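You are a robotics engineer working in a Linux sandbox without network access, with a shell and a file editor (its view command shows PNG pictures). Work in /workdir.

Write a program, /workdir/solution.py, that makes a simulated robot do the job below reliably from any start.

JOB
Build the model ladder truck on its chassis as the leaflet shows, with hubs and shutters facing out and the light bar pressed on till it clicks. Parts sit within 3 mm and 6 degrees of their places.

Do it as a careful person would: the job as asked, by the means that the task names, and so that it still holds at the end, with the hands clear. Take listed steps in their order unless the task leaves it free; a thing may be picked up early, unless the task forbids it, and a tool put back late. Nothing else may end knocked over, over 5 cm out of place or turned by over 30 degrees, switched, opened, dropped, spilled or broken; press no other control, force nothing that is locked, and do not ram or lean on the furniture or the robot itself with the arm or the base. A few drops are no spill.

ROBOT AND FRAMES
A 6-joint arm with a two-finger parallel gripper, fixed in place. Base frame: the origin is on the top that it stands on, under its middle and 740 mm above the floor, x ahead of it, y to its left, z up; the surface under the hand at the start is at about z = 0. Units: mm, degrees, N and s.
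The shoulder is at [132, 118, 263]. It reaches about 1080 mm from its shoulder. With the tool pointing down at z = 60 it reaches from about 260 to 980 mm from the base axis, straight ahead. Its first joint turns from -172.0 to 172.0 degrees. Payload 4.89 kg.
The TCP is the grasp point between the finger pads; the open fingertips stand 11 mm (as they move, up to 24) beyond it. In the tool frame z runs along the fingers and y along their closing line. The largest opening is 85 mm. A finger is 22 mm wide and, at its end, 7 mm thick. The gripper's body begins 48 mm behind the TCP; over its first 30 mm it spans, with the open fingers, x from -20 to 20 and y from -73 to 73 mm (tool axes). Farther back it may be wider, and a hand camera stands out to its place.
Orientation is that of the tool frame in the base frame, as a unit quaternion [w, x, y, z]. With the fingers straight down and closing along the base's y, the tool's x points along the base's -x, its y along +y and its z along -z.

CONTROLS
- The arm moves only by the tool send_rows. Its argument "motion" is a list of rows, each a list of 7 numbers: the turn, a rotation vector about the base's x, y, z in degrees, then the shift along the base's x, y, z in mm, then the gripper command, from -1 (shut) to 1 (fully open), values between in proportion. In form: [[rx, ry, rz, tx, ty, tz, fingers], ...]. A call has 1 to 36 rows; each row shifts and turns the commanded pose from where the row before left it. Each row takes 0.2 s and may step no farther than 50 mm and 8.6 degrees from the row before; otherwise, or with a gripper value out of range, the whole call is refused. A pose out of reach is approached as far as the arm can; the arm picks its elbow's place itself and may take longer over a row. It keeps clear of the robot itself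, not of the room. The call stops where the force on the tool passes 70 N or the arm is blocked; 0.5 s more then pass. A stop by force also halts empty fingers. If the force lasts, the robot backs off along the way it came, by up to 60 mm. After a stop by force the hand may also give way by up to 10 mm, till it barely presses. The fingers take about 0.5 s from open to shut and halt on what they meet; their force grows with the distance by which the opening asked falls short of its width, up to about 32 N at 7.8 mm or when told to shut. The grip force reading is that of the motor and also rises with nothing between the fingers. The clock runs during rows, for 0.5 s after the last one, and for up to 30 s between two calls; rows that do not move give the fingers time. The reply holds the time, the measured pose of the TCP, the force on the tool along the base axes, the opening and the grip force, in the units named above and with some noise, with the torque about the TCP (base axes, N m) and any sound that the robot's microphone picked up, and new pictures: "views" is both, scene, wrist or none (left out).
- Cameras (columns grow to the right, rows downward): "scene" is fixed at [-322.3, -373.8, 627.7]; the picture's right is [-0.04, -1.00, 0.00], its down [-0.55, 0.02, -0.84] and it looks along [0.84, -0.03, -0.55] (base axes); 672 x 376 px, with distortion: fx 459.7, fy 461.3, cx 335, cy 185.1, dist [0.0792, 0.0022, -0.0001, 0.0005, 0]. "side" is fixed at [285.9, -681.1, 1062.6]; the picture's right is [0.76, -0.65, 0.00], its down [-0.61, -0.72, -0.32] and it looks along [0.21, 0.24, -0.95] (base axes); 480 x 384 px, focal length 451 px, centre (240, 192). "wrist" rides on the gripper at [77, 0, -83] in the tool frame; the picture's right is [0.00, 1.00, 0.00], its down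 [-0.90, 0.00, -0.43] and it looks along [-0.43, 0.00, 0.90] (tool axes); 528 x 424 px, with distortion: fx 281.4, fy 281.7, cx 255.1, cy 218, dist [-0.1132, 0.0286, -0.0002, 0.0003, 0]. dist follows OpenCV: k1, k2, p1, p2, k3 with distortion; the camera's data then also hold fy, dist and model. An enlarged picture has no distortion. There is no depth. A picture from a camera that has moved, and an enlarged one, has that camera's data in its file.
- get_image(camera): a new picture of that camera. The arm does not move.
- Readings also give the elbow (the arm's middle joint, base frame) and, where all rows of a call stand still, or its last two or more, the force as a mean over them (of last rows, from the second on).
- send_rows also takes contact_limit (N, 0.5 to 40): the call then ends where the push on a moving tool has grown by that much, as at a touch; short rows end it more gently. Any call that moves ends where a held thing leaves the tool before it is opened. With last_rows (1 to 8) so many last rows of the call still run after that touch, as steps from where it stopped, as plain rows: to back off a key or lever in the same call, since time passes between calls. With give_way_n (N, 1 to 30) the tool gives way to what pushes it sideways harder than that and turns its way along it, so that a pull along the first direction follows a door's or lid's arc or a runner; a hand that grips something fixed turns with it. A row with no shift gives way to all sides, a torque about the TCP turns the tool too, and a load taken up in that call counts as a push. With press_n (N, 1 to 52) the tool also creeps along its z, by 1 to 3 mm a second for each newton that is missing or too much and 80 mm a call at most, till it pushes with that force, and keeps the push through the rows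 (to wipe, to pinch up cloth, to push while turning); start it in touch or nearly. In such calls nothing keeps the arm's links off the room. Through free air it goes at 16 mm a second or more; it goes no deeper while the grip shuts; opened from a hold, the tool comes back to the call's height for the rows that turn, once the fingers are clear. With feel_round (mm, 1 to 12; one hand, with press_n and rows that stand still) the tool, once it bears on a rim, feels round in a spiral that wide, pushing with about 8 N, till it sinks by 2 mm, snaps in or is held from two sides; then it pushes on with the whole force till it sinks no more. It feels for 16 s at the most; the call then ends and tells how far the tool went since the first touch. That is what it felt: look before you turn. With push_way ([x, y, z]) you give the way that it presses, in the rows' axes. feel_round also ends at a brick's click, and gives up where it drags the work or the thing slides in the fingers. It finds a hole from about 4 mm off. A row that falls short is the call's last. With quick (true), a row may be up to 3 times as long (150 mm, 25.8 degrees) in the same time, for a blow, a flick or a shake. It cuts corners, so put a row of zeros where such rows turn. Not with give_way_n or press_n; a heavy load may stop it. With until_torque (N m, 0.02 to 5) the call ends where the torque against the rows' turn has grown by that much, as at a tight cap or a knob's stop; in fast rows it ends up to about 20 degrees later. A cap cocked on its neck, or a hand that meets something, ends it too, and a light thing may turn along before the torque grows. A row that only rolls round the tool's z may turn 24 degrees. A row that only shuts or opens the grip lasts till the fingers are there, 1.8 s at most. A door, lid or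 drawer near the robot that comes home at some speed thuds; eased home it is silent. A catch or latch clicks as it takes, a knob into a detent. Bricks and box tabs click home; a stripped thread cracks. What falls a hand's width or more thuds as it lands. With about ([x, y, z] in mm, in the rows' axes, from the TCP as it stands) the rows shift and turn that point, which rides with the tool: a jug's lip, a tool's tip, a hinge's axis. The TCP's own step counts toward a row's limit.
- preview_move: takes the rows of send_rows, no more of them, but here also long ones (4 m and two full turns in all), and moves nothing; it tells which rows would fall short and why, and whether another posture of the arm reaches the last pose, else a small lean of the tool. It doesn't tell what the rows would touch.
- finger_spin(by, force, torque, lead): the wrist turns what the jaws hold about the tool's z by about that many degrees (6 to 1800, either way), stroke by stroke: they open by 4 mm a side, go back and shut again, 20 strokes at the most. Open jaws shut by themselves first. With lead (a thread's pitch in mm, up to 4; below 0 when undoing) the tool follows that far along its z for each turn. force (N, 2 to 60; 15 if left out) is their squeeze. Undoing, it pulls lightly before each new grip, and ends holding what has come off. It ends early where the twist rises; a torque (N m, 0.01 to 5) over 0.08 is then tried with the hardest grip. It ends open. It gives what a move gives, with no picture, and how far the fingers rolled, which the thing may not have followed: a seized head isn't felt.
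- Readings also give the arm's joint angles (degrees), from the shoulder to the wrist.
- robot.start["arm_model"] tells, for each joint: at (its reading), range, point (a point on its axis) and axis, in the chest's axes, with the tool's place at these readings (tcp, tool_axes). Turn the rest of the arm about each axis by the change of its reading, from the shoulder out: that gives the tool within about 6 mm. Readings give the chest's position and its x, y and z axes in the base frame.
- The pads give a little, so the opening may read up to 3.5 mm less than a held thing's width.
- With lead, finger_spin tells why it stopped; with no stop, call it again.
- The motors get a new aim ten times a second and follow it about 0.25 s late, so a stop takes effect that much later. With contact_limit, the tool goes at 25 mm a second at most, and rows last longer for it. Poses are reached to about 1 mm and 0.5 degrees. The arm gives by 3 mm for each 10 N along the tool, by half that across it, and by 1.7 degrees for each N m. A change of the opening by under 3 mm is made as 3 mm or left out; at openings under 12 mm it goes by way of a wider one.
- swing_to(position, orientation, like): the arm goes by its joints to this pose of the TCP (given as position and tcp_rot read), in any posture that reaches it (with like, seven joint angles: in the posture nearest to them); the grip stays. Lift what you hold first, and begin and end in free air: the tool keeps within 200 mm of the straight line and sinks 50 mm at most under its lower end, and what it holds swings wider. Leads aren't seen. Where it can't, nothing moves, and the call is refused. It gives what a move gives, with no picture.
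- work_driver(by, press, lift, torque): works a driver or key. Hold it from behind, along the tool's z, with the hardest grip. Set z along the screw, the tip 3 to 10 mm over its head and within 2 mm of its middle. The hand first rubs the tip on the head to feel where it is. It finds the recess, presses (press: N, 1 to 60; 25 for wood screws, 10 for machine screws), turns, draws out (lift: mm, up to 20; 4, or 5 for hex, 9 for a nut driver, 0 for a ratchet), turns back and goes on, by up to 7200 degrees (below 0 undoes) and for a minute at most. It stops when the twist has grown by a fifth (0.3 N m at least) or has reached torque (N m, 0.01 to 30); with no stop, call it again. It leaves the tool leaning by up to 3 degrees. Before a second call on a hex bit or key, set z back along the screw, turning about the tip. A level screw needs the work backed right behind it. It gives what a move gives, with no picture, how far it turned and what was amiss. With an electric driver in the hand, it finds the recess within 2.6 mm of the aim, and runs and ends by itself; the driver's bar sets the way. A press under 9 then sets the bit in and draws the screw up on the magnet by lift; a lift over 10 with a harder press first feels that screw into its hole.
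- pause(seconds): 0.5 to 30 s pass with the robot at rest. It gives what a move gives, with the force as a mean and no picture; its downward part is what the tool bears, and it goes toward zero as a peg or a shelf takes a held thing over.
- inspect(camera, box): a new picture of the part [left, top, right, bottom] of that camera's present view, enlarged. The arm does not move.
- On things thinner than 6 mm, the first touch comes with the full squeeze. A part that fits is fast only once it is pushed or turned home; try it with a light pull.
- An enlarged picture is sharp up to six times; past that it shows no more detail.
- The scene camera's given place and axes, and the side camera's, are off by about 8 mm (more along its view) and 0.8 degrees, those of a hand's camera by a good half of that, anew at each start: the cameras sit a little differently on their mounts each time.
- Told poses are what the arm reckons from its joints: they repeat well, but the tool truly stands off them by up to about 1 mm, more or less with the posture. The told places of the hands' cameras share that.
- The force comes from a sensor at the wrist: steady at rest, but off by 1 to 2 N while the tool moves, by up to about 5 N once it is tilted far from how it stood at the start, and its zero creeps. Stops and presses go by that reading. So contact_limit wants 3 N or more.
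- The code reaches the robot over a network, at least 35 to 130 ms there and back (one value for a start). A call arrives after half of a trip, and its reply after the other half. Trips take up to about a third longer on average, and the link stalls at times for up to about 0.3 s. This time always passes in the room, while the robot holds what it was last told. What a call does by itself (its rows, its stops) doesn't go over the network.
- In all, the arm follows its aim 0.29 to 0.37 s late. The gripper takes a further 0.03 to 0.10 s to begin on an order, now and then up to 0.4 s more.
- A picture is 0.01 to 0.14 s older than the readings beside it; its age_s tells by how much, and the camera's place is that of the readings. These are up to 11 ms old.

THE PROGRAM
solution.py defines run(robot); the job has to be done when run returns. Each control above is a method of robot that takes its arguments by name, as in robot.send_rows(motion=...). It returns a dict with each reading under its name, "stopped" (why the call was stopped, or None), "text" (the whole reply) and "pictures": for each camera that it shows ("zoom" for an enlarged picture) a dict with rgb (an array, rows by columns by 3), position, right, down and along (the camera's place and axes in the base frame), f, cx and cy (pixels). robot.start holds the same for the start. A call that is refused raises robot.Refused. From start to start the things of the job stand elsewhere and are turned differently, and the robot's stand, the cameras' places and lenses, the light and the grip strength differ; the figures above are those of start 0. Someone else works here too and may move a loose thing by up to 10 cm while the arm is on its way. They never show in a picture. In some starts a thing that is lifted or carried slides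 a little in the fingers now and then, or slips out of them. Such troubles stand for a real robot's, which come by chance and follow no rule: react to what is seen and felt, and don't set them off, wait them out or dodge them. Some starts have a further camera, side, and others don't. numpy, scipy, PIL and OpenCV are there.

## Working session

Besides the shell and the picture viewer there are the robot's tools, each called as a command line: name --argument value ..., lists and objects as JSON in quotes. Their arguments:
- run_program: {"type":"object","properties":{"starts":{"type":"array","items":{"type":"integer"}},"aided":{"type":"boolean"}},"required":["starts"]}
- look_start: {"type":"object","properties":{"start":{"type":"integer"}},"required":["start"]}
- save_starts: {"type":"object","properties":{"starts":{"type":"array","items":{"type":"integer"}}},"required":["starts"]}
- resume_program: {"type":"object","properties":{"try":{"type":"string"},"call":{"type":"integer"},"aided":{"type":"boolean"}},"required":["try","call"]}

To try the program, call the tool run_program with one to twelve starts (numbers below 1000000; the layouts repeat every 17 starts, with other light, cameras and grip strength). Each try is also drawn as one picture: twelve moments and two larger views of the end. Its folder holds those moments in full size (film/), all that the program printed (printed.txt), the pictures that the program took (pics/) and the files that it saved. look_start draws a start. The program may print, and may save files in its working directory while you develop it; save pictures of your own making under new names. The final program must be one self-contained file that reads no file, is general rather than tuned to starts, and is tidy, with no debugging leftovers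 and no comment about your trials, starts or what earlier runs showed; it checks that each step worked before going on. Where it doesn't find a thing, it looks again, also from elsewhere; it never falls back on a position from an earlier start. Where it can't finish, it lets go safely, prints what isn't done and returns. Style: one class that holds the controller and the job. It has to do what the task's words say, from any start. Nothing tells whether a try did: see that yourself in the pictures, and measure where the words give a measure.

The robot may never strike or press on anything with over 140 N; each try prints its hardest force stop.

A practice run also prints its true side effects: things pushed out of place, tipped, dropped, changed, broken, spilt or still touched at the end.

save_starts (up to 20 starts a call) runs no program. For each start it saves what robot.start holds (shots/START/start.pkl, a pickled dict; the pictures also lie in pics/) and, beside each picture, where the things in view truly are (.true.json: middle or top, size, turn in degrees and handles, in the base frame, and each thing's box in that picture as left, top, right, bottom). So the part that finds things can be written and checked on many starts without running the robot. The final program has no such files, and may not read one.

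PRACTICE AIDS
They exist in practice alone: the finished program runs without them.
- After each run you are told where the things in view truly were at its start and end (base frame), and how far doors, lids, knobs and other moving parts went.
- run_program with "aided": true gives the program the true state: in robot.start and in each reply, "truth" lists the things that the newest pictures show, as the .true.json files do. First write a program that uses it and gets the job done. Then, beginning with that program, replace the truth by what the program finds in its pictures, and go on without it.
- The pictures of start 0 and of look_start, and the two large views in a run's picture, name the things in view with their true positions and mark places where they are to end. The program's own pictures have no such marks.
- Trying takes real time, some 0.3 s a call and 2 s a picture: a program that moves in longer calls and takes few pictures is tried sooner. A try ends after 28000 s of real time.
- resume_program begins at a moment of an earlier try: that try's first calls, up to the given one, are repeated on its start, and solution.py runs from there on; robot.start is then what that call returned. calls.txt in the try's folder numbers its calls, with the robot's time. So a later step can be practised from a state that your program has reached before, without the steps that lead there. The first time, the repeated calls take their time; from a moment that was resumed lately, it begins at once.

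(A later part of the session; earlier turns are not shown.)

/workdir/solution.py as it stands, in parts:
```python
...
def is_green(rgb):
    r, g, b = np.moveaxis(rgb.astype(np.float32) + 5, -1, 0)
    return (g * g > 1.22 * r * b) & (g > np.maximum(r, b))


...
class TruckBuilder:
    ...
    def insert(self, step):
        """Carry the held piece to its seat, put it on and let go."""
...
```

```bash
cd /workdir && cat dev/handle.py dev/mount.py
```

```text
class Part3:
    # ------------------------------------------------------------ handling

    def feel(self, goal, limit, step=1.0):
        """Go straight to the goal until something pushes back; returns how far short of it the tool stands."""
        way = unit(goal[:3, 3] - self.target[:3, 3])
        self.follow(between(self.target, goal, step, 1.0)[1:], contact_limit=limit)
        return (goal[:3, 3] - self.tool[:3, 3]) @ way

    def push(self, way, distance, limit):
        self.feel(shifted(self.target, way * distance), limit)

    def short_of(self, goal, way):
        return (goal[:3, 3] - self.tool[:3, 3]) @ way

    def approach(self, goal, way):
        """Feel along the way to the goal in stages, each of which corrects what the one before has left."""
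        for left in (6.0, 2.5, 0.0):
            stage = shifted(goal, -left * way)
            if (not left or self.short_of(stage, way) > 1.5) and self.feel(stage, 6.0, 4.0 if left > 3 else 1.5) > 2.2:
                raise RuntimeError(f"the hand met something {self.short_of(goal, way):.0f} mm before its goal")

    def rise(self, height):
        """Lift the hand, gently at first."""
        path = [raised(self.target, h) for h in [2, 5, 9, *np.arange(15, height, 14), height]]
        self.arrive(self.follow(path), path[-1])

    def pinch(self):
        """By how much the fingers are kept from the opening asked for."""
        return self.opening - (self.grip + 1) * FULL_OPENING / 2

    def squeeze(self, piece):
        """Shut the fingers in small steps until they press firmly; their full force would break a thin part."""
        while self.opening > piece.width - 4.5 and self.pinch() < piece.kind.squeeze - 1.2:
            self.set_opening(self.opening - piece.kind.squeeze)

    def holds(self, piece):
        return self.pinch() > 1.2 and self.opening > piece.width - 4.5

    def pick(self, piece, move):
        """Take a measured piece, after a last look that it still lies there."""
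        model, others = piece.kind.model, self.bodies(piece)
        tips = move.tool[2, 3] + move.tool[2, 2] * tip_reach(move.width) - PAD_WIDTH / 2 * abs(move.tool[2, 0])
        height = max(apply(piece.pose, model.corners)[:, 2].max() + 12, self.mat[2, 3] + STRAY_HEIGHT + 5) - tips
        way = unit(np.cross(np.cross(move.tool[:3, 1], DOWNWARD), move.tool[:3, 1]))
        back = way * (height + move.opening / 2 * abs(move.tool[2, 1])) / way[2]
        self.grip = 2 * move.opening / FULL_OPENING - 1
        self.travel(shifted(move.tool, back))
        view = self.photograph(middle_of(piece), model.radius + 15)
        seen = appraise([view], model, piece.pose, spread(0.2, 1, 1, 0.25), (1.2, 0.8, 0.5, 0.35), others)
        log("pick", piece.name, rated(seen), off(seen.pose, piece.pose))  # DEV
        snap("pick " + piece.name, [view], model, seen.pose, others)  # DEV
        if seen.count > 25 and seen.rating < 0.35:
            raise RuntimeError(f"the {piece.name} is not where it was")
        goal = seen.pose @ inverse(piece.pose) @ move.tool
        piece.pose = seen.pose
        self.glide(shifted(goal, back))
        self.shunned.append(goal)
        self.approach(goal, way)
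        piece.width = move.width
        self.set_opening(move.span + 0.3)
        self.squeeze(piece)
        log("  shut", self.opening, self.pinch(), "of", move.width, "at", off(self.tool, goal), self.force)  # DEV
        if not self.holds(piece) or (move.square and self.opening > move.width + 2):
            self.set_opening(move.opening)
            raise RuntimeError(f"the fingers did not get the {piece.name}")
        self.shunned.pop()
        missed = difference(inverse(self.tool) @ goal, np.eye(4)) * [0, 1, 0, 1, 0, 1]
        self.held = piece
        piece.gripped = piece.in_hand = nudged(np.eye(4), missed) @ inverse(move.grip)
        piece.taken_at = apply(piece.in_hand, model.middle)
        piece.fallen = piece.fallen or not move.square

    def lift_off(self, piece):
        """Raise a piece that is still askew in the jaws, which follow as it turns square."""
        for _ in range(10):
            if self.opening > piece.width + 0.8:
                self.glide(raised(self.target, 2.5))
                self.squeeze(piece)

    def shove(self, piece):
        """Push a piece that the fingers cannot get round to where it has more room, or draw it within reach."""
        site = self.site(piece)
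        push = plan_shove(piece.kind, piece.pose, site) or plan_hook(piece.kind, piece.pose, site)
        if push is None:
            raise RuntimeError(f"there is no way to take the {piece.name}")
        log("shove", piece.name, push.start[:3, 3], push.start[:3, 2], push.end[:3, 3] - push.start[:3, 3], push.cost)  # DEV
        self.set_opening(0.0)
        self.travel(raised(push.start, STRAY_HEIGHT))
        self.shunned.append(push.start)
        self.approach(push.start, DOWNWARD)
        short = self.feel(push.end, 6.0, 4.0)
        log("  shoved, short", short, self.force)  # DEV
        way = unit(push.end[:3, 3] - push.start[:3, 3])
        piece.pose, piece.fallen, piece.sure = shifted(push.pose, -short * way), True, False
        self.glide(shifted(self.target, -4 * way))
        self.rise(50.0)

    def sight_hold(self, radius=0.0):
        """Measure how the held piece sits between the fingers, where it may have slid; returns the view."""
        piece = self.held
        model = piece.kind.model
        self.squeeze(piece)
        view = self.photograph(apply(self.tool @ piece.in_hand, model.middle), max(radius, model.radius + 15))
        if not self.holds(piece):
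            raise RuntimeError(f"the {piece.name} has left the fingers")
        frame = inverse(view.tool)
        own = Record(**{**vars(view), "camera": frame @ view.camera})
        own.blockers = [(fingers, np.eye(4)) for fingers, _ in view.blockers]
        others = [(body, frame @ T) for body, T in self.bodies()]
        firm = np.r_[np.radians([0.4, 0.7, 0.4]), 0.4, 0.4, 0.3]
        seen = appraise([own], model, piece.in_hand, firm, (0.8, 0.5, 0.3, 0.25), others, piece.gripped)
        d = difference(seen.pose, piece.in_hand)  # DEV
        log("  hold", rated(seen), d[3:], np.degrees(d[:3]), self.opening)  # DEV
        tips = np.array([0, 0, tip_reach(piece.width) - 4])
        gain = 0.9 if exceeds(seen.pose, piece.gripped, 1.2, 1.8) else 1.12
        for angles, slack in (((0,), 1.2), ((-12, 0, 12), 10.0)):
            loose = np.r_[np.radians([0.8, slack, 0.8]), 4, 0.5, 4]
            starts = [shifted(T, (x, 0, z)) @ piece.in_hand for T in about("y", *angles, point=tips)
                      for x, z in [(0, 0), (0, 4), (4, 0), (-4, 0)]]
            slid = max((appraise([own], model, T, loose, (2.5, 1.5, 0.8, 0.5, 0.3, 0.25), others) for T in starts),
                       key=lambda r: r.evidence)
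            uphill = (apply(slid.pose, model.middle) - piece.taken_at) @ self.tool[2, :3] > 1.0
            clearer = slid.count > 35 and slid.support > seen.support + (0.2 if uphill else -0.03)
            if slid.support * slid.count > gain * seen.support * seen.count + 4 and not clearer: log("  slid refused", "from s%.2f n%d to" % (seen.support, seen.count), rated(slid), difference(slid.pose, piece.in_hand)[3:], uphill)  # DEV
            if clearer and slid.support * slid.count > gain * seen.support * seen.count + 4:
                d = difference(slid.pose, piece.in_hand)  # DEV
                log("  slid", slack, "from s%.2f n%d to" % (seen.support, seen.count), rated(slid), d[3:], np.degrees(d[:3]))  # DEV
                seen, piece.gripped = slid, slid.pose
            gain = 1.12
        snap("hold " + piece.name, [own], model, seen.pose, others)  # DEV
        piece.sure = seen.count < 25 or seen.support > 0.35
        if piece.sure:
            piece.in_hand = seen.pose
        view.blockers.append((model, view.tool @ piece.in_hand))
        return view

    def let_go(self, opening):
        piece = self.held
        piece.pose, self.held = self.tool @ piece.in_hand, None
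        self.set_opening(opening)
        self.rise(50.0)

    def release(self):
        """Set down what is held wherever the hand is."""
        self.push(DOWNWARD, self.tool[2, 3] - self.mat[2, 3], 3.5)
        piece = self.held
        self.let_go(self.opening + 10)
        piece.fallen = True

    def put_down(self, wish=None):
        """Lay the held piece on the mat: as wished or, failing that, at another free place."""
        piece, site = self.held, self.site()
        options = [] if wish is None else [(wish, -30.0)]
        for face in piece.kind.faces:
            for place in spare_places(piece.kind, face, site, self.tool[:3, 3]):
                options += [(T @ A, cost + 8 * (1 - face[2, 2]))
                            for T, cost in releases(piece.kind, place) for A in piece.kind.alike]
        for place in spare_places(piece.kind, DOWN @ piece.in_hand[:3, :3], site, self.tool[:3, 3]):
            options += [(raised(place, drop), 40.0 + drop) for drop in (0.0, 5.0, 10.0)]
        places, price = (np.array(column) for column in zip(*options or [(np.eye(4), np.inf)]))
        tools = places @ inverse(piece.in_hand)
        cost, opening = hand_costs(raised(tools, 1.5), np.full(len(tools), piece.width), site, FINGER_PLAY, 1.2)
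        usable = np.argsort(cost + price)[:min(20, np.isfinite(cost + price).sum())]
        k = next((k for k in usable if self.way_to(tools[k]) is not None), None)
        if k is None:
            raise RuntimeError(f"there is no place to lay the {piece.name} down")
        self.travel(raised(tools[k], STRAY_HEIGHT + 6))
        self.sight_hold()
        goal = places[k] @ inverse(piece.in_hand)
        self.glide(raised(goal, STRAY_HEIGHT + 6))
        if self.feel(raised(goal, 10.0), 6.0, 4.0) < 2.2:
            self.push(DOWNWARD, 24.0, 3.5)
        piece.fallen = piece.fallen or not piece.sure or self.short_of(goal, DOWNWARD) > 3
        log("put down", piece.name, k, self.short_of(goal, DOWNWARD), self.force)  # DEV
        self.let_go(max(opening[k], self.opening + 5))
        piece.pose = settled(piece.kind, piece.pose, self.mat[2, 3])
class Part4:
    # ------------------------------------------------------------ mounting

    def seat_of(self, step):
        """Where a step's part belongs, going by the part that bears it."""
        host = next((p for p in self.mounted() if p.name == step.host), self.chassis)
        return host.pose @ inverse(host.step.place) @ step.place

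    def way_of(self, step):
        """The direction in which a step's part goes on."""
        return self.seat_of(step)[:3, :3] @ KIT[step.name].way

    def tool_for(self, step):
        """The tool pose that seats the held piece, in that of its alike turns which suits the hand best."""
        piece = self.held
        holds = [piece.in_hand @ A for A in piece.kind.alike]
        tools = np.array([self.seat_of(step) @ inverse(T) for T in holds])
        widths = np.full(len(tools), piece.width)
        cost, _ = hand_costs(raised(tools, piece.kind.let_go + 1.5), widths, self.site(), [3.5], -0.3)
        if not np.isfinite(cost.min()):
            raise RuntimeError(f"the {piece.name} cannot be seated as it is held")
        piece.in_hand, piece.gripped = holds[cost.argmin()], piece.gripped @ piece.kind.alike[cost.argmin()]
        return tools[cost.argmin()]

    def aim(self, step, views):
        """Look at the held piece and the truck from here; returns the tool pose that seats the piece."""
        views.append(self.sight_hold(60.0))
        if not self.held.sure:
            raise RuntimeError(f"the {step.name} sits oddly in the fingers")
        self.sight_truck(views)
        for host in (p for p in self.mounted() if p.name == step.host):
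            doubt = spread(0.05, 0.4, 0.4, 0.1)
            host.pose = fit(views, host.kind.model, host.pose, doubt, (0.6, 0.4, 0.3), self.bodies(host)).pose
        return self.seat_of(step) @ inverse(self.held.in_hand)

    def stand_off(self, goal):
        """A small sideways shift that keeps the held piece off its neighbours on the way down to the goal."""
        axes = self.chassis.pose[:3, :2]
        shifts = [axes @ s for s in itertools.product((0, 1.2, -1.2, 2.2, -2.2), repeat=2)]
        bulk, things = moved(self.held.in_hand, self.held.kind.bulk), self.site().things
        gaps = [clearance(moved(np.array([raised(shifted(goal, s), h) for h in (0, 10, 20)]), bulk), things, 2.6).min()
                for s in shifts]
        return shifts[np.argmax(gaps - 0.3 * np.linalg.norm(shifts, axis=1))]

    def draw_off(self, step):
        """Take the held piece back to where it is clear of its seat, if it is on it."""
        part, way = self.held.kind, self.way_of(step)
        offset = apply(self.tool @ self.held.in_hand, part.model.middle) - apply(self.seat_of(step), part.model.middle)
        if np.linalg.norm(offset) < part.entry + 5:
            self.glide(shifted(self.target, -way * (part.entry + 6 + offset @ way)), 2.0)

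    def clicked(self):
        return "snap" in self.heard or "click" in self.heard

    def press(self, way, goal):
        """Press ever harder along the way until there is a click, then ease off."""
        for force in (12, 20, 28, 36, 44, 52):
            if not self.clicked() and self.short_of(goal, way) > -2.5:
                self.follow([self.target] * 6, press_n=force, push_way=way.tolist())
                log("  press", force, self.short_of(goal, way), self.force, self.opening, self.heard)  # DEV
        for _ in range(6):
            if -self.force @ way > 3:
                self.follow(between(self.target, shifted(self.target, 0.27 * (self.force @ way) * way), 2.0, 1.0)[1:])

    def centre(self, step):
        """Shift the seated piece within its play towards its place on the chassis, so that offsets do not add up."""
        offset = (self.chassis.pose @ step.place @ inverse(self.held.in_hand) - self.tool)[:2, 3]
        log("  centre", offset)  # DEV
        self.follow([shifted(self.target, [*np.clip(offset, -1.3, 1.3), 0])] * 2)

    def lower_on(self, step, views):
        """Lower the held piece on to its pegs, rubbing it in if it catches; returns whether it went on."""
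        piece, way = self.held, self.way_of(step)
        part, seated = piece.kind, max(2.0, piece.kind.let_go + 0.6)
        for probe in PROBES:
            goal = shifted(self.aim(step, views), self.seat_of(step)[:3, :2] @ probe)
            gate = shifted(goal, -way * (part.entry + 1.5))
            self.approach(gate, way)
            self.heard = ""
            self.feel(shifted(goal, 3 * way), 4.0)
            log("  touch, short", self.short_of(goal, way), self.force, off(self.tool, goal))  # DEV
            if self.short_of(goal, way) > seated + 0.5:
                twist = min(2.0, np.degrees(1.3 / part.model.radius))
                self.follow(helix(self.target, way, 1.8, 1.3, 0.3, twist), contact_limit=7.0)
                log("  rubbed, short", self.short_of(goal, way), self.force, off(self.tool, goal))  # DEV
            self.push(way, max(self.short_of(goal, way), 0) + 6, 8.0)
            if part.snaps and self.short_of(goal, way) < 4:
                self.press(way, goal)
                piece.clicked = self.clicked()
            log("  pushed, short", self.short_of(goal, way), self.force, off(self.tool, goal))  # DEV
            if piece.clicked or self.short_of(goal, way) < seated + part.snaps:
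                self.centre(step)
                return True
            self.draw_off(step)
            views = []
        return False

    def slide_on(self, step, views):
        """Work the held wheel on to its axle, going by pictures, as the truck slides away under a slight push."""
        part, way = self.held.kind, self.way_of(step)
        across, berth = np.cross(way, DOWNWARD), self.chassis.pose
        for aside, up in PROBES:
            if exceeds(self.chassis.pose, berth, 12, 5):
                break
            goal = shifted(self.aim(step, views), aside * across)
            self.push(DOWNWARD, self.short_of(goal, DOWNWARD) + 5, 3.0)
            log("  base at", self.short_of(goal, DOWNWARD), self.force)  # DEV
            goal = raised(goal, np.clip(self.short_of(goal, DOWNWARD) + 0.6, -2, 2) + 0.5 * up)
            self.glide(shifted(goal, -way * (part.entry + 6)), 2.0)
            gate = shifted(goal, -way * (part.entry + 1.2))
            self.approach(gate, way)
            log("  at gate", off(self.tool, gate), self.force)  # DEV
            self.follow(helix(gate, way, 6.0, 0.7), contact_limit=7.0)
            for _ in range(3):
                short = self.short_of(self.aim(step, []), way)
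                log("  short", short, self.force, off(self.tool, goal))  # DEV
                if short < 0.8:
                    return True
                if short > part.entry - 1.8:
                    break
                self.follow(helix(self.target, way, short + 0.5, 0.4), contact_limit=7.0)
            self.draw_off(step)
            self.glide(raised(self.target, 3.0))
            views = []
        return False

    def insert(self, step):
        """Carry the held piece to its seat, put it on and let go."""
        piece, views, way = self.held, [], self.way_of(step)
        sideways = way @ DOWNWARD < 0.5
        back = -way * (piece.kind.entry + 6) - DOWNWARD * 3 * sideways
        seated = self.tool_for(step)
        self.travel(raised(shifted(seated, back), 40.0))
        goal = shifted(self.aim(step, views), back)
        goal = shifted(goal, self.stand_off(goal))
        self.glide(raised(goal, 40.0))
        self.shunned.append(seated)
        self.approach(goal, DOWNWARD)
        if not (self.slide_on if sideways else self.lower_on)(step, views):
            raise RuntimeError(f"the {piece.name} does not go on")
        self.let_go(piece.width + 7)

    def push_home(self, piece, step):
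        """Push down with the fingertips on a piece that stands proud of its seat."""
        part, way, opening = piece.kind, self.way_of(step), piece.kind.stance
        tip = pose((0, 0, part.model.high[2] + tip_reach(opening)))
        tools = np.array([self.seat_of(step) @ tip @ pose(rotation=turn("z", yaw) @ turn("y", lean) @ DOWN)
                          for yaw in (0, 180) for lean in (0, 10, -10)])
        cost, _ = hand_costs(raised(tools, 2.0), np.full(len(tools), opening), self.site(piece), [0.0], -2.0)
        goal = tools[cost.argmin()]
        self.set_opening(opening)
        self.travel(raised(goal, 25.0))
        self.approach(raised(goal, 14.0), way)
        self.heard = ""
        self.push(way, 26.0, 12.0)
        if part.snaps:
            self.press(way, goal)
            piece.clicked = piece.clicked or self.clicked() or self.short_of(goal, way) < 0.8
        log("  pushed home", self.short_of(goal, way), self.force)  # DEV
        self.rise(40.0)

    def misfit(self, piece, step):
        """How far (mm, degrees) a piece is from its seat, in the nearest of its alike turns."""
        middle = pose(piece.kind.model.middle)
        return min((apart(piece.pose @ T @ middle, self.seat_of(step) @ middle) for T in piece.kind.alike), key=sum)

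    def check(self, piece, step):
        """Measure a piece that has been put on; returns whether it sits in its place, the right way round."""
        part, seat = piece.kind, self.seat_of(step)
        point, radius = apply(seat, part.model.middle), max(60.0, part.model.radius + 15)
        inward = heading(self.chassis.pose[:3, 1] * (1 if step.place[1, 3] <= 0 else -1))
        views = [self.photograph(point, radius)] if apart(self.tool, seat)[0] < 120 else []
        for yaw in (0, 45, -45):
            if self.go_look(point, inward + yaw, 50, max(185.0, 2.6 * part.model.radius), views, self.bodies(piece)):
                views.append(self.photograph(point, radius))
            if len(views) > 1:
                break
        self.sight_truck(views, [(part.model, seat)])
        seat, others = self.seat_of(step), self.bodies(piece)
        doubt, tolerances = spread(2, 2, 2, 2), (2.5, 1.5, 0.8, 0.5, 0.3)
        placed_right = appraise(views, part.model, seat, doubt, tolerances, others)
        seen = best_variant(views, part, part.mistakes, placed_right, doubt, tolerances, others)
        seen = seen if seen.evidence > placed_right.evidence + 12 else placed_right
        log("check", piece.name, rated(seen), off(seen.pose, seat))  # DEV
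        snap("check " + piece.name, views, part.model, seen.pose, others)  # DEV
        piece.pose = seen.pose
        distance, angle = self.misfit(piece, step)
        if seen.rating < 0.32 or distance > 2.2 or angle > 4.0:
            return False
        piece.pose = fit(views, part.model, seen.pose, spread(0.03, 1, 0.5, 0.1), (0.5, 0.3), others, seat).pose
        return piece.clicked or not part.snaps
```

```bash
cd /workdir && cat dev/motion.py; grep -n "def make_view" -A25 dev/geom.py; cat dev/ck.py; ls runs | tail -30; df -h /workdir | tail -1
```

```text
from grasp import *


# ---------------------------------------------------------------- the job

# Offsets (mm) across its way at which a part is tried on its seat, until it goes on.
PROBES = [(0, 0), (0, 0), (0.8, 0.8), (-0.8, -0.8), (0.8, -0.8), (-0.8, 0.8), (1.8, 0), (-1.8, 0)]

TROUBLES = (RuntimeError, ValueError, IndexError, cv2.error)

# No loose part stands taller than this above the mat.
STRAY_HEIGHT = 44.0


def new_piece(name, T=None):
    """One thing of the kit; 'pose' is None while it is not known and 'step' is set once it is on the truck."""
    return Record(name=name, kind=KIT[name], pose=T, step=None, in_hand=None, gripped=None, taken_at=None,
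                  width=None, sure=False, fallen=False, clicked=False, last_seen=None, guesses=[])


def middle_of(piece):
    return apply(piece.pose, piece.kind.model.middle)


class TruckBuilder:
    """Drives the arm, keeps track of the parts and builds the truck."""

    def __init__(self, robot):
        self.robot = robot
        self.robot = Spy(robot)  # DEV
        self.note(robot.start)
        self.target = self.tool
        self.grip = float(min(1.0, 2 * self.opening / FULL_OPENING - 1))
        wrist = robot.start["pictures"]["wrist"]
        self.lens = Record(f=wrist["f"], centre=np.array([wrist["cx"], wrist["cy"]]), dist=wrist.get("dist", (0, 0)),
                           size=np.array(wrist["rgb"].shape[1::-1]))
        self.told_mount = inverse(self.tool) @ make_view(wrist).told
        self.mount_error = np.eye(4)
        self.mat = self.held = None
        self.refused, self.shunned, self.heard = [], [], ""
        self.room = np.zeros((0, 5, 3))
        self.chassis = new_piece("chassis")
        self.chassis.step = Record(place=np.eye(4))
        self.pieces = [self.chassis] + [new_piece(step.name) for step in STEPS]

    # ------------------------------------------------------------ moving

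    def note(self, reply):
        w, x, y, z = reply["tcp_rot"]
        self.tool = pose(reply["position"], Rotation.from_quat([x, y, z, w]).as_matrix())
        self.opening, self.force = reply["opening"], np.array(reply["ft_force"], float)
        return reply

    def rows(self, path):
        return [[*step, self.grip] for step in steps_along(path)]

    def follow(self, path, **options):
        """Send the tool through the poses; returns why it was stopped, if it was."""
        sabotage(self, path, options)  # DEV
        for first in range(0, len(path), 36):
            leg = [self.target, *path[first:first + 36]]
            try:
                reply = self.note(self.robot.send_rows(motion=self.rows(leg), **options))
            except self.robot.Refused as reason:
                raise RuntimeError(f"a move was refused: {reason}") from None
            stopped = reply["stopped"] or ("out of reach" if "out of reach" in reply["text"] else None)
            self.heard += "".join(line for line in reply["text"].splitlines() if line.startswith("heard"))
            self.track(leg, stopped, "contact_limit" in options)
            if self.held and "left the tool" in str(stopped):
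                raise RuntimeError(f"the {self.held.name} has slipped out of the fingers")
            if stopped:
                return stopped
        return None

    def track(self, leg, stopped, feeling):
        """Keep the commanded pose in step with the measured one, which wanders about it by a millimetre."""
        end, way = leg[-1], unit(leg[-1][:3, 3] - leg[0][:3, 3])
        if stopped and feeling:
            end = shifted(end, way * ((self.tool[:3, 3] - end[:3, 3]) @ way))
        afresh = (stopped and not feeling) or exceeds(leg[0], end, 25, 5) or exceeds(self.tool, end, 3, 2)
        self.target = squared(nudged(end, (1.0 if afresh else 0.6) * difference(self.tool, end)))

    def reaches(self, path):
        """Whether the arm can go through the poses without meeting the robot's body or its own limits."""
        path = [self.target, *path[::-1][::-(-len(path) // 36)][::-1]]
        try:
            return "would fall short" not in self.robot.preview_move(motion=self.rows(path))
        except self.robot.Refused:
            return False

    def glide(self, goal, step=30.0):
        """Go straight to the goal; it is an error not to get there."""
        self.arrive(self.follow(between(self.target, goal, step, 6.0)[1:]), goal)

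    def arrive(self, stopped, goal):
        distance, angle = apart(self.tool, goal)
        if stopped or distance > 6 or angle > 3:
            raise RuntimeError(f"the arm stopped {distance:.0f} mm short: {stopped or 'out of reach'}")

    def known(self, *leave_out):
        return [p for p in self.pieces if p.pose is not None and not any(p is q for q in (self.held, *leave_out))]

    def bodies(self, *leave_out):
        return [(p.kind.model, p.pose) for p in self.known(*leave_out)]

    def site(self, *leave_out):
        """What the hand has to keep clear of."""
        things = np.concatenate([self.room[2:], *[moved(p.pose, p.kind.bulk) for p in self.known(*leave_out)]])
        return Record(mat=self.mat, ground=self.room[:2], things=things, refused=self.refused, shunned=self.shunned)

    def obstacles(self, height):
        """All known things, and a layer over the table in which a part may lie unknown."""
        return np.concatenate([moved(self.mat, blocks((2000, 2000, (-200, height)))), self.site().things])

    def load(self):
        """The hand and what it holds, in the tool frame."""
        carried = [moved(self.held.in_hand, self.held.kind.bulk)] if self.held else []
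        return np.concatenate([hand_bulk(self.opening, self.opening), *carried])

    def route(self, start, goal, margin=14.0):
        """A path to the goal that rises as far as it must to clear everything."""
        line = between(start, goal, 12.0, 4.0)
        load, obstacles = self.load(), self.obstacles(STRAY_HEIGHT + 4 - margin)
        lift, todo = np.zeros(len(line)), np.arange(len(line))
        while len(todo) and lift.max() < 320:
            todo = todo[clearance(with_arm(raised(line[todo], lift[todo]), load), obstacles, margin) < margin]
            lift[todo] += 8.0
        index = np.arange(len(line))
        lift = np.max(lift - 8.0 * np.maximum(np.abs(index[:, None] - index) - 1, 0), axis=1)
        line = raised(line, lift)
        fine = [*between(start, line[0], 12.0, 4.0), *line, *between(line[-1], goal, 12.0, 4.0)]
        path, longest = [start], 26.0 if self.held else 40.0
        for here, ahead in zip(fine, fine[1:]):
            if exceeds(path[-1], ahead, longest, 8.2):
                path.append(here)
        return path[1:] + [goal]

    def way_to(self, goal):
        """A path that the arm can follow to the goal, directly or over the middle of the mat, or None."""
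        path = self.route(self.target, goal)
        if self.reaches(path):
            return path
        halfway = pose(self.mat[:3, 3] + [0, 0, 190], turn("z", heading(self.mat[:3, 3])) @ DOWN)
        path = self.route(self.target, halfway) + self.route(halfway, goal)
        return path if self.reaches(path) else None

    def travel(self, goal):
        """Go to the goal over everything in the way."""
        path = self.way_to(goal)
        if path is None:
            self.refused.append(goal)
            raise RuntimeError("the arm cannot get there")
        self.arrive(self.follow(path), goal)

    def set_opening(self, width):
        self.grip = float(np.clip(2 * width / FULL_OPENING - 1, -1, 1))
        self.follow([self.target] * 2)

    # ------------------------------------------------------------ looking

    def sighted(self, point, camera):
        """Pixel and depth of a point in the wrist camera's full picture."""
        q = apply(inverse(camera), point)
        xy = q[:2] / max(q[2], 1.0)
        k1, k2 = self.lens.dist[:2]
        square = min(xy @ xy, 1.5)
        return self.lens.centre + self.lens.f * xy * (1 + k1 * square + k2 * square ** 2), q[2]

    def photograph(self, point, radius):
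        """An enlarged wrist picture of the surroundings of a point."""
        size = self.lens.size
        pixel, depth = self.sighted(point, self.tool @ self.told_mount @ self.mount_error)
        half = size / 2 * np.clip(2 * radius * self.lens.f / max(depth, 50.0) / size[1], 1 / 6, 1)
        middle = np.clip(pixel, half, size - half)
        frame = np.round([*middle - half, *middle + half]).astype(int).tolist()
        view = make_view(self.robot.inspect(camera="wrist", box=frame)["pictures"]["zoom"])
        view.tool = pose(self.tool[:3, 3], view.told[:3, :3] @ self.told_mount[:3, :3].T)
        view.told = view.tool @ self.told_mount
        view.camera = view.told @ self.mount_error
        DEBUG.tools[DEBUG.calls] = view.tool; pickle.dump((DEBUG.tools, self.told_mount, self.mount_error), open("tools.pkl", "wb"))  # DEV
        view.blockers = [(finger_shape(self.opening), view.tool)]
        return view

    def standpoint(self, point, yaw, slant, distance):
        """The tool pose from which the camera sees a point at a slant from the vertical, clear of the fingers."""
        def looking(angle):
            return turn("z", yaw) @ [np.sin(np.radians(angle)), 0, -np.cos(np.radians(angle))]
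        along, right = looking(slant + 17), turn("z", yaw)[:, 1]
        camera = pose(point - distance * looking(slant), np.c_[right, np.cross(along, right), along])
        return camera @ inverse(self.told_mount @ self.mount_error)

    def go_look(self, point, yaw, slant, distance, unlike=(), hiders=()):
        """Take the camera to the free standpoint nearest to the one asked for; returns whether there was one."""
        choices = list(itertools.product(range(-180, 180, 15), (0, 15, 30, 45, -15, -30), (1, 1.25, 1.6, 2.1)))
        choices = [(dy, ds, k) for dy, ds, k in choices if 0 <= slant + ds <= 62]
        poses = np.array([self.standpoint(point, yaw + dy, slant + ds, distance * k) for dy, ds, k in choices])
        eyes = (poses @ self.told_mount)[:, :3, 3]
        cost = np.array([abs(dy) / 40 + abs(ds) / 20 + 3 * (k - 1) for dy, ds, k in choices])
        for view in unlike:
            angle = np.degrees(np.arccos(np.clip(unit(eyes - point) @ unit(view.camera[:3, 3] - point), -1, 1)))
            cost += np.maximum(35 - angle, 0) / 5
        cost += 20 * (cast_all(hiders, point, unit(eyes - point)) < np.inf)
        cost[~reachable(poses, 12.0)] = np.inf
        load, obstacles, refused = self.load(), self.obstacles(STRAY_HEIGHT - 20), []
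        for k in np.argsort(cost + cramped(poses, ()))[:np.isfinite(cost).sum()]:
            if np.isfinite(cramped(poses[k], refused)) and clearance(with_arm(poses[k], load), obstacles, 25.0) >= 25.0:
                path = self.way_to(poses[k])
                if path is not None:
                    self.arrive(self.follow(path), poses[k])
                    return True
                refused.append(poses[k])
        return False
220:def make_view(picture):
221-    """An undistorted picture with its camera; integer coordinates are pixel centres."""
222-    rgb, f = picture["rgb"], picture["f"]
223-    centre = np.array([picture["cx"], picture["cy"]]) - 0.5
224-    if "dist" in picture:
225-        lens = np.array([[f, 0, centre[0]], [0, picture.get("fy", f), centre[1]], [0, 0, 1]])
226-        ideal = np.array([[f, 0, centre[0]], [0, f, centre[1]], [0, 0, 1]])
227-        maps = cv2.initUndistortRectifyMap(lens, np.array(picture["dist"], float), None, ideal,
228-                                           rgb.shape[1::-1], cv2.CV_32FC1)
229-        rgb = cv2.remap(rgb, *maps, cv2.INTER_CUBIC, borderMode=cv2.BORDER_REPLICATE)
230-    camera = squared(pose(picture["position"], np.array([picture["right"], picture["down"], picture["along"]]).T))
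231-    tone = cv2.GaussianBlur(np.sqrt(rgb.astype(np.float32) + 8) * 1600, (0, 0), 0.8).astype(np.uint16)
232-    return Record(rgb=rgb, tone=tone, f=f, centre=centre, size=np.array(rgb.shape[1::-1]),
233-                  told=camera, camera=camera, blockers=[])
234-
235-
236-def project(view, points):
237-    """Pixels and depths of points."""
238-    q = (np.asarray(points, float) - view.camera[:3, 3]) @ view.camera[:3, :3]
239-    return view.centre + view.f * q[..., :2] / np.maximum(q[..., 2:], 1e-6), q[..., 2]
240-
241-
242-def sight(view, pixels):
243-    """Unit rays through pixels."""
244-    q = (np.asarray(pixels, float) - view.centre) / view.f
245-    return unit(np.concatenate([q, np.ones_like(q[..., :1])], -1)) @ view.camera[:3, :3].T
"""offline helpers: builder from a checkpoint, views of a run"""
import sys,pickle,time,glob,json; sys.path.insert(0,'/workdir')
from solution import *
def builder(run,call):
    st=pickle.load(open(glob.glob('/workdir/runs/%s*/ck/%d.pkl'%(run,call))[0],'rb'))
    b=TruckBuilder.__new__(TruckBuilder); ps=st.pop('pieces'); vars(b).update(st); b.held=None; b.shunned=[]; b.pieces=[new_piece(n,T) for n,T,_ in ps]; b.chassis=b.pieces[0]
    for p,(_,_,k) in zip(b.pieces,ps): p.step=None if k is None else Record(place=np.eye(4)) if k<0 else STEPS[k]
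    return b
def views(run,calls):
    d=glob.glob('/workdir/runs/%s*'%run)[0]; tools,tm,X=pickle.load(open(d+'/tools.pkl','rb'))
    fs=sorted(glob.glob(d+'/pics/*_zoom.png'),key=lambda f:int(f.split('/')[-1].split('_')[0])); out=[]
    for c,f in zip(sorted(tools),fs[-len(tools):]):
        if c in calls:
            j=json.load(open(f[:-3]+'json')); j['rgb']=cv2.imread(f)[:,:,::-1].copy(); v=make_view(j); v.tool=tools[c]; v.told=v.tool@tm; v.camera=v.told@X; v.call=c; out.append(v)
    return out
def draw(view,model,T,others=(),spacing=4):
    im=view.rgb[:,:,::-1].copy()
    for u in project(view,apply(T,visible_edges(view,model,T,spacing,others).local))[0]:
        x,y=np.round(u).astype(int); im[y,x]=(255,0,255)
    return im
029_start114
029_start115
029_start116
030_start116
031_start117
031_start118
031_start119
031_start120
031_start121
031_start122
032_start204
032_start205
032_start206
032_start207
032_start208
032_start209
032_start210
032_start211
032_start214
032_start215
032_start216
032_start217
033_start1003
033_start1009
033_start1010
033_start1014
033_start1015
033_start211
034_start1010
035_start1010
/dev/vda        252G  9.6G   72G  12% /
```

```bash
cd /workdir && cat > dev/t_expo.py <<'E'
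import sys,glob,cv2,numpy as np
sys.path.insert(0,'/workdir')
from solution import is_green
for d in sorted(glob.glob('runs/02[2-9]*')+glob.glob('runs/03[1-3]*')):
    fs=sorted(glob.glob(d+'/pics/*_zoom.png'),key=lambda f:int(f.split('/')[-1].split('_')[0]))
    if len(fs)<21: continue
    meds=[]
    for f in fs[:21]:
        im=cv2.imread(f)[::4,::4,::-1]; g=is_green(im)
        if g.mean()>0.3: meds.append(np.median(im[g],0))
    later=[]
    for f in fs[21::8]:
        im=cv2.imread(f)[::4,::4,::-1]; g=is_green(im)
        if g.mean()>0.3: later.append(np.median(im[g],0)[1])
    meds=np.array(meds)
    print(d,np.median(meds,0),'G range',meds[:,1].min(),meds[:,1].max(),'later',np.percentile(later,[5,50,95]) if later else '')
E
python dev/t_expo.py
```

```text
runs/022_start2 [ 85. 109.  93.] G range 87.0 144.0 later [ 86.4 103.  140.1]
runs/022_start3 [ 93.  121.5 104.5] G range 82.0 158.0 later [ 95.2 130.  147.8]
runs/023_start11 [ 95.5 126.5 113.5] G range 88.0 169.0 later [122.7 134.  166.3]
runs/023_start12 [ 94. 122. 103.] G range 81.0 137.0 later [ 78.3 115.  138. ]
runs/023_start6 [ 89.5 119.  106.5] G range 79.0 136.0 later [ 85.2 118.5 142.6]
runs/023_start7 [106. 136. 118.] G range 91.0 170.0 later [100.65 130.5  164.75]
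runs/025_start12 [ 88.5 114.5  97. ] G range 81.0 137.0 later [ 96.5  119.   141.25]
runs/025_start6 [ 89.5 120.  107. ] G range 78.0 139.0 later [ 84.3 123.  138.6]
runs/026_start0 [ 98. 128. 111.] G range 91.0 144.0 later [108.6 130.  151.8]
runs/026_start1 [104.5 143.5 128.5] G range 123.0 183.0 later [127.6 156.  196.2]
runs/026_start4 [ 91.  117.5  99.5] G range 81.0 136.0 later [ 92.4 107.  132.6]
runs/026_start5 [102.  127.5 109.5] G range 90.0 147.0 later [ 99.3 138.  161.1]
runs/026_start8 [105.  130.  108.5] G range 111.0 167.0 later [108.35 142.   172.45]
runs/026_start9 [ 98.  122.5 101. ] G range 91.0 158.0 later [ 96.6 136.  153.6]
runs/027_start0 [ 98. 128. 111.] G range 91.0 144.0 later [113.6 131.  152.6]
runs/027_start10 [ 94.  115.5  95.5] G range 78.0 136.0 later [ 93.1 122.  144.6]
runs/027_start13 [101.5 129.5 108. ] G range 110.0 153.0 later [ 97.7  134.5  163.65]
runs/027_start14 [ 95.75 119.   100.5 ] G range 100.0 147.0 later [125.8 141.  160. ]
runs/027_start15 [ 89. 114.  96.] G range 80.0 142.0 later [ 83.  116.5 136.7]
runs/027_start16 [ 94. 117. 103.] G range 86.0 141.0 later [101.8 131.  147.2]
runs/028_start102 [ 90.75 116.5   96.  ] G range 86.0 151.0 later [ 92.75 143.5  161.5 ]
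runs/028_start103 [ 95.5 122.5 106. ] G range 102.0 158.0 later [108.   144.5  155.35]
runs/028_start104 [ 94.5 120.  103.5] G range 79.0 147.0 later [101.4 133.  156.7]
runs/028_start105 [104.  131.5 109.5] G range 88.0 160.0 later [ 87.6 130.  155. ]
runs/028_start106 [110. 141. 118.] G range 95.0 161.0 later [ 99.5 130.  152.5]
runs/028_start107 [105.5 134.5 114.5] G range 89.0 159.0 later [109.5 138.  163.5]
runs/028_start108 [ 96.  126.  109.5] G range 89.0 156.0 later [114.4 143.  155.8]
runs/028_start109 [118.  144.5 121. ] G range 105.0 176.0 later [121.1 154.  177. ]
runs/028_start110 [114.5 147.  125.5] G range 106.0 183.0 later [119.  138.  192.1]
runs/029_start111 [100. 138. 121.] G range 108.0 177.0 later [111.8 158.5 188.1]
runs/029_start112 [ 95. 132. 119.] G range 80.0 146.0 later [ 99.4  136.5  156.75]
runs/029_start113 [ 98.5 124.5 103.5] G range 92.0 152.0 later [ 90.95 134.5  154.9 ]
runs/029_start114 [ 97.5 130.5 115.5] G range 109.0 162.0 later [100.4  144.   165.05]
runs/029_start115 [ 98.5 130.5 111. ] G range 111.0 166.0 later [ 98.05 145.   173.85]
runs/029_start116 [123. 156. 136.] G range 118.0 209.0 later [129.  169.  197.6]
runs/031_start117 [112. 137. 112.] G range 96.0 165.0 later [ 91.45 135.   167.3 ]
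runs/031_start118 [101. 131. 111.] G range 88.0 154.0 later [100.05 134.   156.7 ]
runs/031_start119 [112. 145. 123.] G range 108.0 180.0 later [101.75 152.5  179.  ]
runs/031_start120 [ 96. 122. 105.] G range 97.0 149.0 later [ 91.75 111.   132.  ]
runs/031_start121 [ 86. 110.  97.] G range 75.0 146.0 later [ 94. 122. 133.]
runs/031_start122 [ 98. 120. 101.] G range 90.0 175.0 later [103.6 124.5 152.8]
runs/032_start204 [ 86. 117. 106.] G range 88.0 152.0 later [129. 129. 129.]
runs/032_start205 [ 93.   119.25 104.  ] G range 94.0 142.0 later [ 94.4 130.  148.2]
runs/032_start206 [ 96.   119.75 100.  ] G range 81.0 157.0 later [ 88.65 136.   149.05]
runs/032_start207 [ 98. 127. 109.] G range 88.0 158.0 later [108.5 134.5 154.5]
runs/032_start208 [ 89.5 122.  108. ] G range 88.0 150.0 later [102.6 118.  155.4]
runs/032_start209 [ 98.5 127.5 108. ] G range 89.0 159.0 later [116.2 148.  160. ]
runs/032_start210 [ 84.5 111.5  99. ] G range 75.0 139.0 later [100.4 119.5 142.3]
runs/032_start211 [63.5 83.  73. ] G range 51.0 97.0 later [77.  90.  94.8]
runs/032_start214 [ 91. 118. 104.] G range 89.0 144.0 later [111.75 135.   169.4 ]
runs/032_start215 [ 98.5 125.5 107.5] G range 89.0 166.0 later [130.2 132.  133.8]
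runs/032_start216 [ 91.  116.  102.5] G range 99.0 156.0 later [105.85 130.   161.9 ]
runs/032_start217 [107. 138. 115.] G range 109.0 177.0 later [101.9 135.  173.1]
runs/033_start1003 [ 89.5 115.   97. ] G range 90.0 138.0 later [100.75 127.   144.75]
runs/033_start1009 [ 86. 117. 106.] G range 93.0 146.0 later [105. 127. 160.]
runs/033_start1010 [ 93.5 122.5 104.5] G range 84.0 141.0 later [ 95.2 118.  141.4]
runs/033_start1014 [102.  130.5 114.5] G range 104.0 161.0 later [118.8 147.  170. ]
runs/033_start1015 [ 80.5 105.5  91.5] G range 84.0 135.0 later [ 93.2 122.  146.6]
runs/033_start211 [63.  83.  72.5] G range 51.0 102.0 later [ 61.75  85.   101.45]
```

```bash
cd /workdir && cat dev/sub.py && cat dev/debug.py && ls runs/033_start211 runs/033_start211/ck | head -60 && cat dev/t_mem.py
```

```text
def sub(f, a, b, n=1):
    s=open('/workdir/dev/'+f).read(); assert s.count(a)>=1, (f,a); open('/workdir/dev/'+f,'w').write(s.replace(a,b) if n==0 else s.replace(a,b,n))
def cut(f, a, b, new):
    s=open('/workdir/dev/'+f).read(); i=s.index(a); j=len(s) if b is None else s.index(b,i); open('/workdir/dev/'+f,'w').write(s[:i]+new+s[j:])
from grasp import *
import os, time, pickle, traceback
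np.set_printoptions(precision=2, suppress=True, linewidth=200)
DEBUG = Record(pictures=0, calls=0, tools={})
def log(*a):
    with open('log.txt', 'a') as f: print(DEBUG.calls, *[np.round(x, 2) if isinstance(x, (float, np.floating)) else x for x in a], file=f)
def off(A, B):
    """A in B's frame"""
    d = difference(inverse(B) @ A, np.eye(4)); return np.r_[d[3:], np.degrees(d[:3])]
def rated(r): return 'r%.2f s%.2f c%.2f n%d' % (r.rating, r.support, r.colour, r.count) + (' lead %.0f' % r.lead if hasattr(r, 'lead') else '')
def snap(tag, views, model, T, others=()):
    os.makedirs('fits', exist_ok=True); ims = []
    for v in views:
        im = v.rgb[:, :, ::-1].copy()
        for u in project(v, apply(T, visible_edges(v, model, T, 4, others).local))[0]:
            x, y = np.round(u).astype(int); im[y, x] = (255, 0, 255)
        ims.append(im)
    h = max(i.shape[0] for i in ims)
    DEBUG.pictures += 1
    cv2.imwrite('fits/%04d_%s.jpg' % (DEBUG.calls, tag.replace(' ', '_')), np.hstack([np.pad(i, ((0, h - i.shape[0]), (0, 0), (0, 0))) for i in ims]), [1, 88])
class Spy:
    def __init__(s, robot): s.r = robot; s.start = robot.start; s.Refused = robot.Refused
    def __getattr__(s, n):
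        def call(**k):
            r = getattr(s.r, n)(**k); DEBUG.calls += 1
            if r.get('stopped') and 'as much as was asked' not in r['stopped']: log('   stopped:', r['stopped'])
            for l in r['text'].split('\n'):
                if n not in ('inspect', 'preview_move') and not l.startswith(('t:', 'position', 'tcp_rot', 'ft_', 'wrist_t', 'opening', 'grasp_f', 'joint', 'elbow', 'chest', 'stopped', 'mean force', 'stops so far')): log('   >>', l[:200])
            return r
        return call
def checkpoint(b, step):
    st = dict(target=b.target, tool=b.tool, grip=b.grip, told_mount=b.told_mount, mount_error=b.mount_error, mat=b.mat, refused=b.refused, room=b.room,
              pieces=[(p.name, p.pose, -1 if p is b.chassis else None if not p.step else [s is p.step for s in STEPS].index(True)) for p in b.pieces], lens=b.lens)
    os.makedirs('ck', exist_ok=True); pickle.dump(st, open('ck/%d.pkl' % DEBUG.calls, 'wb')); log('=====', step.name)
def dump(tag, b, views, *more):
    if DEBUG.calls < 100: return
    vs = [Record(rgb=v.rgb, f=v.f, centre=v.centre, size=v.size, camera=v.camera, told=v.told, blockers=v.blockers) for v in views]
    pickle.dump(dict(views=vs, mat=b.mat, room=b.room, more=more, pieces=[(p.name, p.pose, bool(p.step), p.fallen) for p in b.pieces]), open('%s_%d.pkl' % (tag, DEBUG.calls), 'wb'))
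def dev_run(robot):
    import traceback
    if RESUME:
        st = pickle.loads(RESUME[1]); DEBUG.calls = RESUME[0]
        b = TruckBuilder.__new__(TruckBuilder); b.robot = Spy(robot); b.note(robot.start if 'tcp_rot' in robot.start else b.robot.r.pause(seconds=0.5))
        if exceeds(b.tool, st['tool'], 5, 3): st.update(tool=b.tool, target=b.tool, grip=float(min(1, 2 * b.opening / FULL_OPENING - 1)))
        ps = st.pop('pieces'); vars(b).update(st); b.held = None; b.shunned = []; b.heard = ''; b.pieces = [new_piece(n, T) for n, T, _ in ps]; b.chassis = b.pieces[0]; b.chassis.sure = True
        for p, (_, _, k) in zip(b.pieces, ps): p.step = None if k is None else Record(place=np.eye(4)) if k < 0 else STEPS[k]
    else: b = TruckBuilder(robot)
    t = time.time()
    try: b.work()
    except Exception: log('CRASH', traceback.format_exc()[-900:])
    log('END real %.0f s' % (time.time() - t))
DROP = 0.0
def sabotage(b, path, options):
    """practice only: drop some parts on the way"""
    p = b.held
    if not DROP or not p or len(path) > 33 or not exceeds(b.target, path[-1], 1.0, 1.0): return
    if not hasattr(DEBUG, 'rng'): DEBUG.rng = np.random.default_rng(int(abs(b.mat[0, 3]) * 1000)); DEBUG.left = {}
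    if id(p) not in DEBUG.left: DEBUG.left[id(p)] = int(DEBUG.rng.integers(4, 42)) if DEBUG.rng.random() < DROP else 10 ** 6
    k = DEBUG.left[id(p)]; DEBUG.left[id(p)] -= len(path)
    if k >= len(path): return
    DEBUG.left[id(p)] = 10 ** 6
    rows = b.rows([b.target, *path[:k + 1]]); wide = min(1.0, 2 * (p.width + 6) / FULL_OPENING - 1)
    rows[-1][6] = wide; rows += [[0] * 6 + [wide]] * 2
    b.note(b.robot.send_rows(motion=rows)); b.note(b.robot.send_rows(motion=[[0] * 6 + [b.grip]] * 3)); b.target = b.tool
    log('DROP', p.name, 'at', apply(inverse(b.chassis.pose), apply(b.tool @ p.in_hand, p.kind.model.middle)))
    raise RuntimeError(f"the {p.name} was dropped")
RESUME = None
runs/033_start211:
calls.txt
ck
film
film.png
fits
log.txt
pics
printed.txt
solution.py
stock_1148.pkl
stock_1211.pkl
stock_1274.pkl
stock_1350.pkl
stock_219.pkl
stock_384.pkl
stock_879.pkl
tools.pkl

runs/033_start211/ck:
1040.pkl
1083.pkl
127.pkl
1435.pkl
170.pkl
289.pkl
332.pkl
421.pkl
458.pkl
495.pkl
532.pkl
569.pkl
606.pkl
643.pkl
707.pkl
777.pkl
87.pkl
922.pkl
959.pkl
996.pkl
"""peak memory of the heavy stages, offline"""
import sys,resource,tracemalloc,os; sys.path.insert(0,'/workdir/dev')
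from ck import *
os.chdir('/tmp')
def stage(tag):
t0=time.time(); stage('import')
run='032_start206'; b=builder(run,87); vs=views(run,range(88)); sv=vs[:21]; stage('views')
plan=make_plan(sv,b.mat,(-300,-200),(300,200),b.room[:1]); f=detect(plan,KIT['chassis'],[],b.room[:0],False); stage('chassis')
st=[vs[k:k+2] for k in range(21,33,2)]; calibrate(st,KIT['chassis'].model,b.chassis.pose,b.mount_error); stage('calibrate'); del st,vs,plan
old=b.pieces; b.pieces=[b.chassis]+[new_piece(s.name) for s in STEPS]
b.take_stock(sv); stage('stock')
print(max(min(apart(p.pose,q.pose)[0] for q in old if q.name==p.name) for p in b.pieces))
p=[q for q in b.pieces if q.name=='upper ladder'][0]; p.pose=None; p.fallen=True; b.take_stock(sv); stage('fallen'); print(p.pose is not None); del sv
for step in STEPS:
    p=b.next_piece(step); m=plan_move(p.kind,p.pose,b.seat_of(step),b.site(p))
    if step.name in('wheel','locker','tank','bell','upper ladder'):
        if step.name!='wheel': stage('plan '+step.name+' %d'%len(grips_of(p.kind).pose))
        if step is STEPS[3] or step.name in('locker','bell','upper ladder'):
            T=settled(p.kind,p.pose@pose(rotation=turn('x',100)),9); plan_move(p.kind,T,b.seat_of(step),b.site(p)); stage('  tumbled '+step.name)
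    p.pose=b.seat_of(step); p.step=step
stage('end')
```

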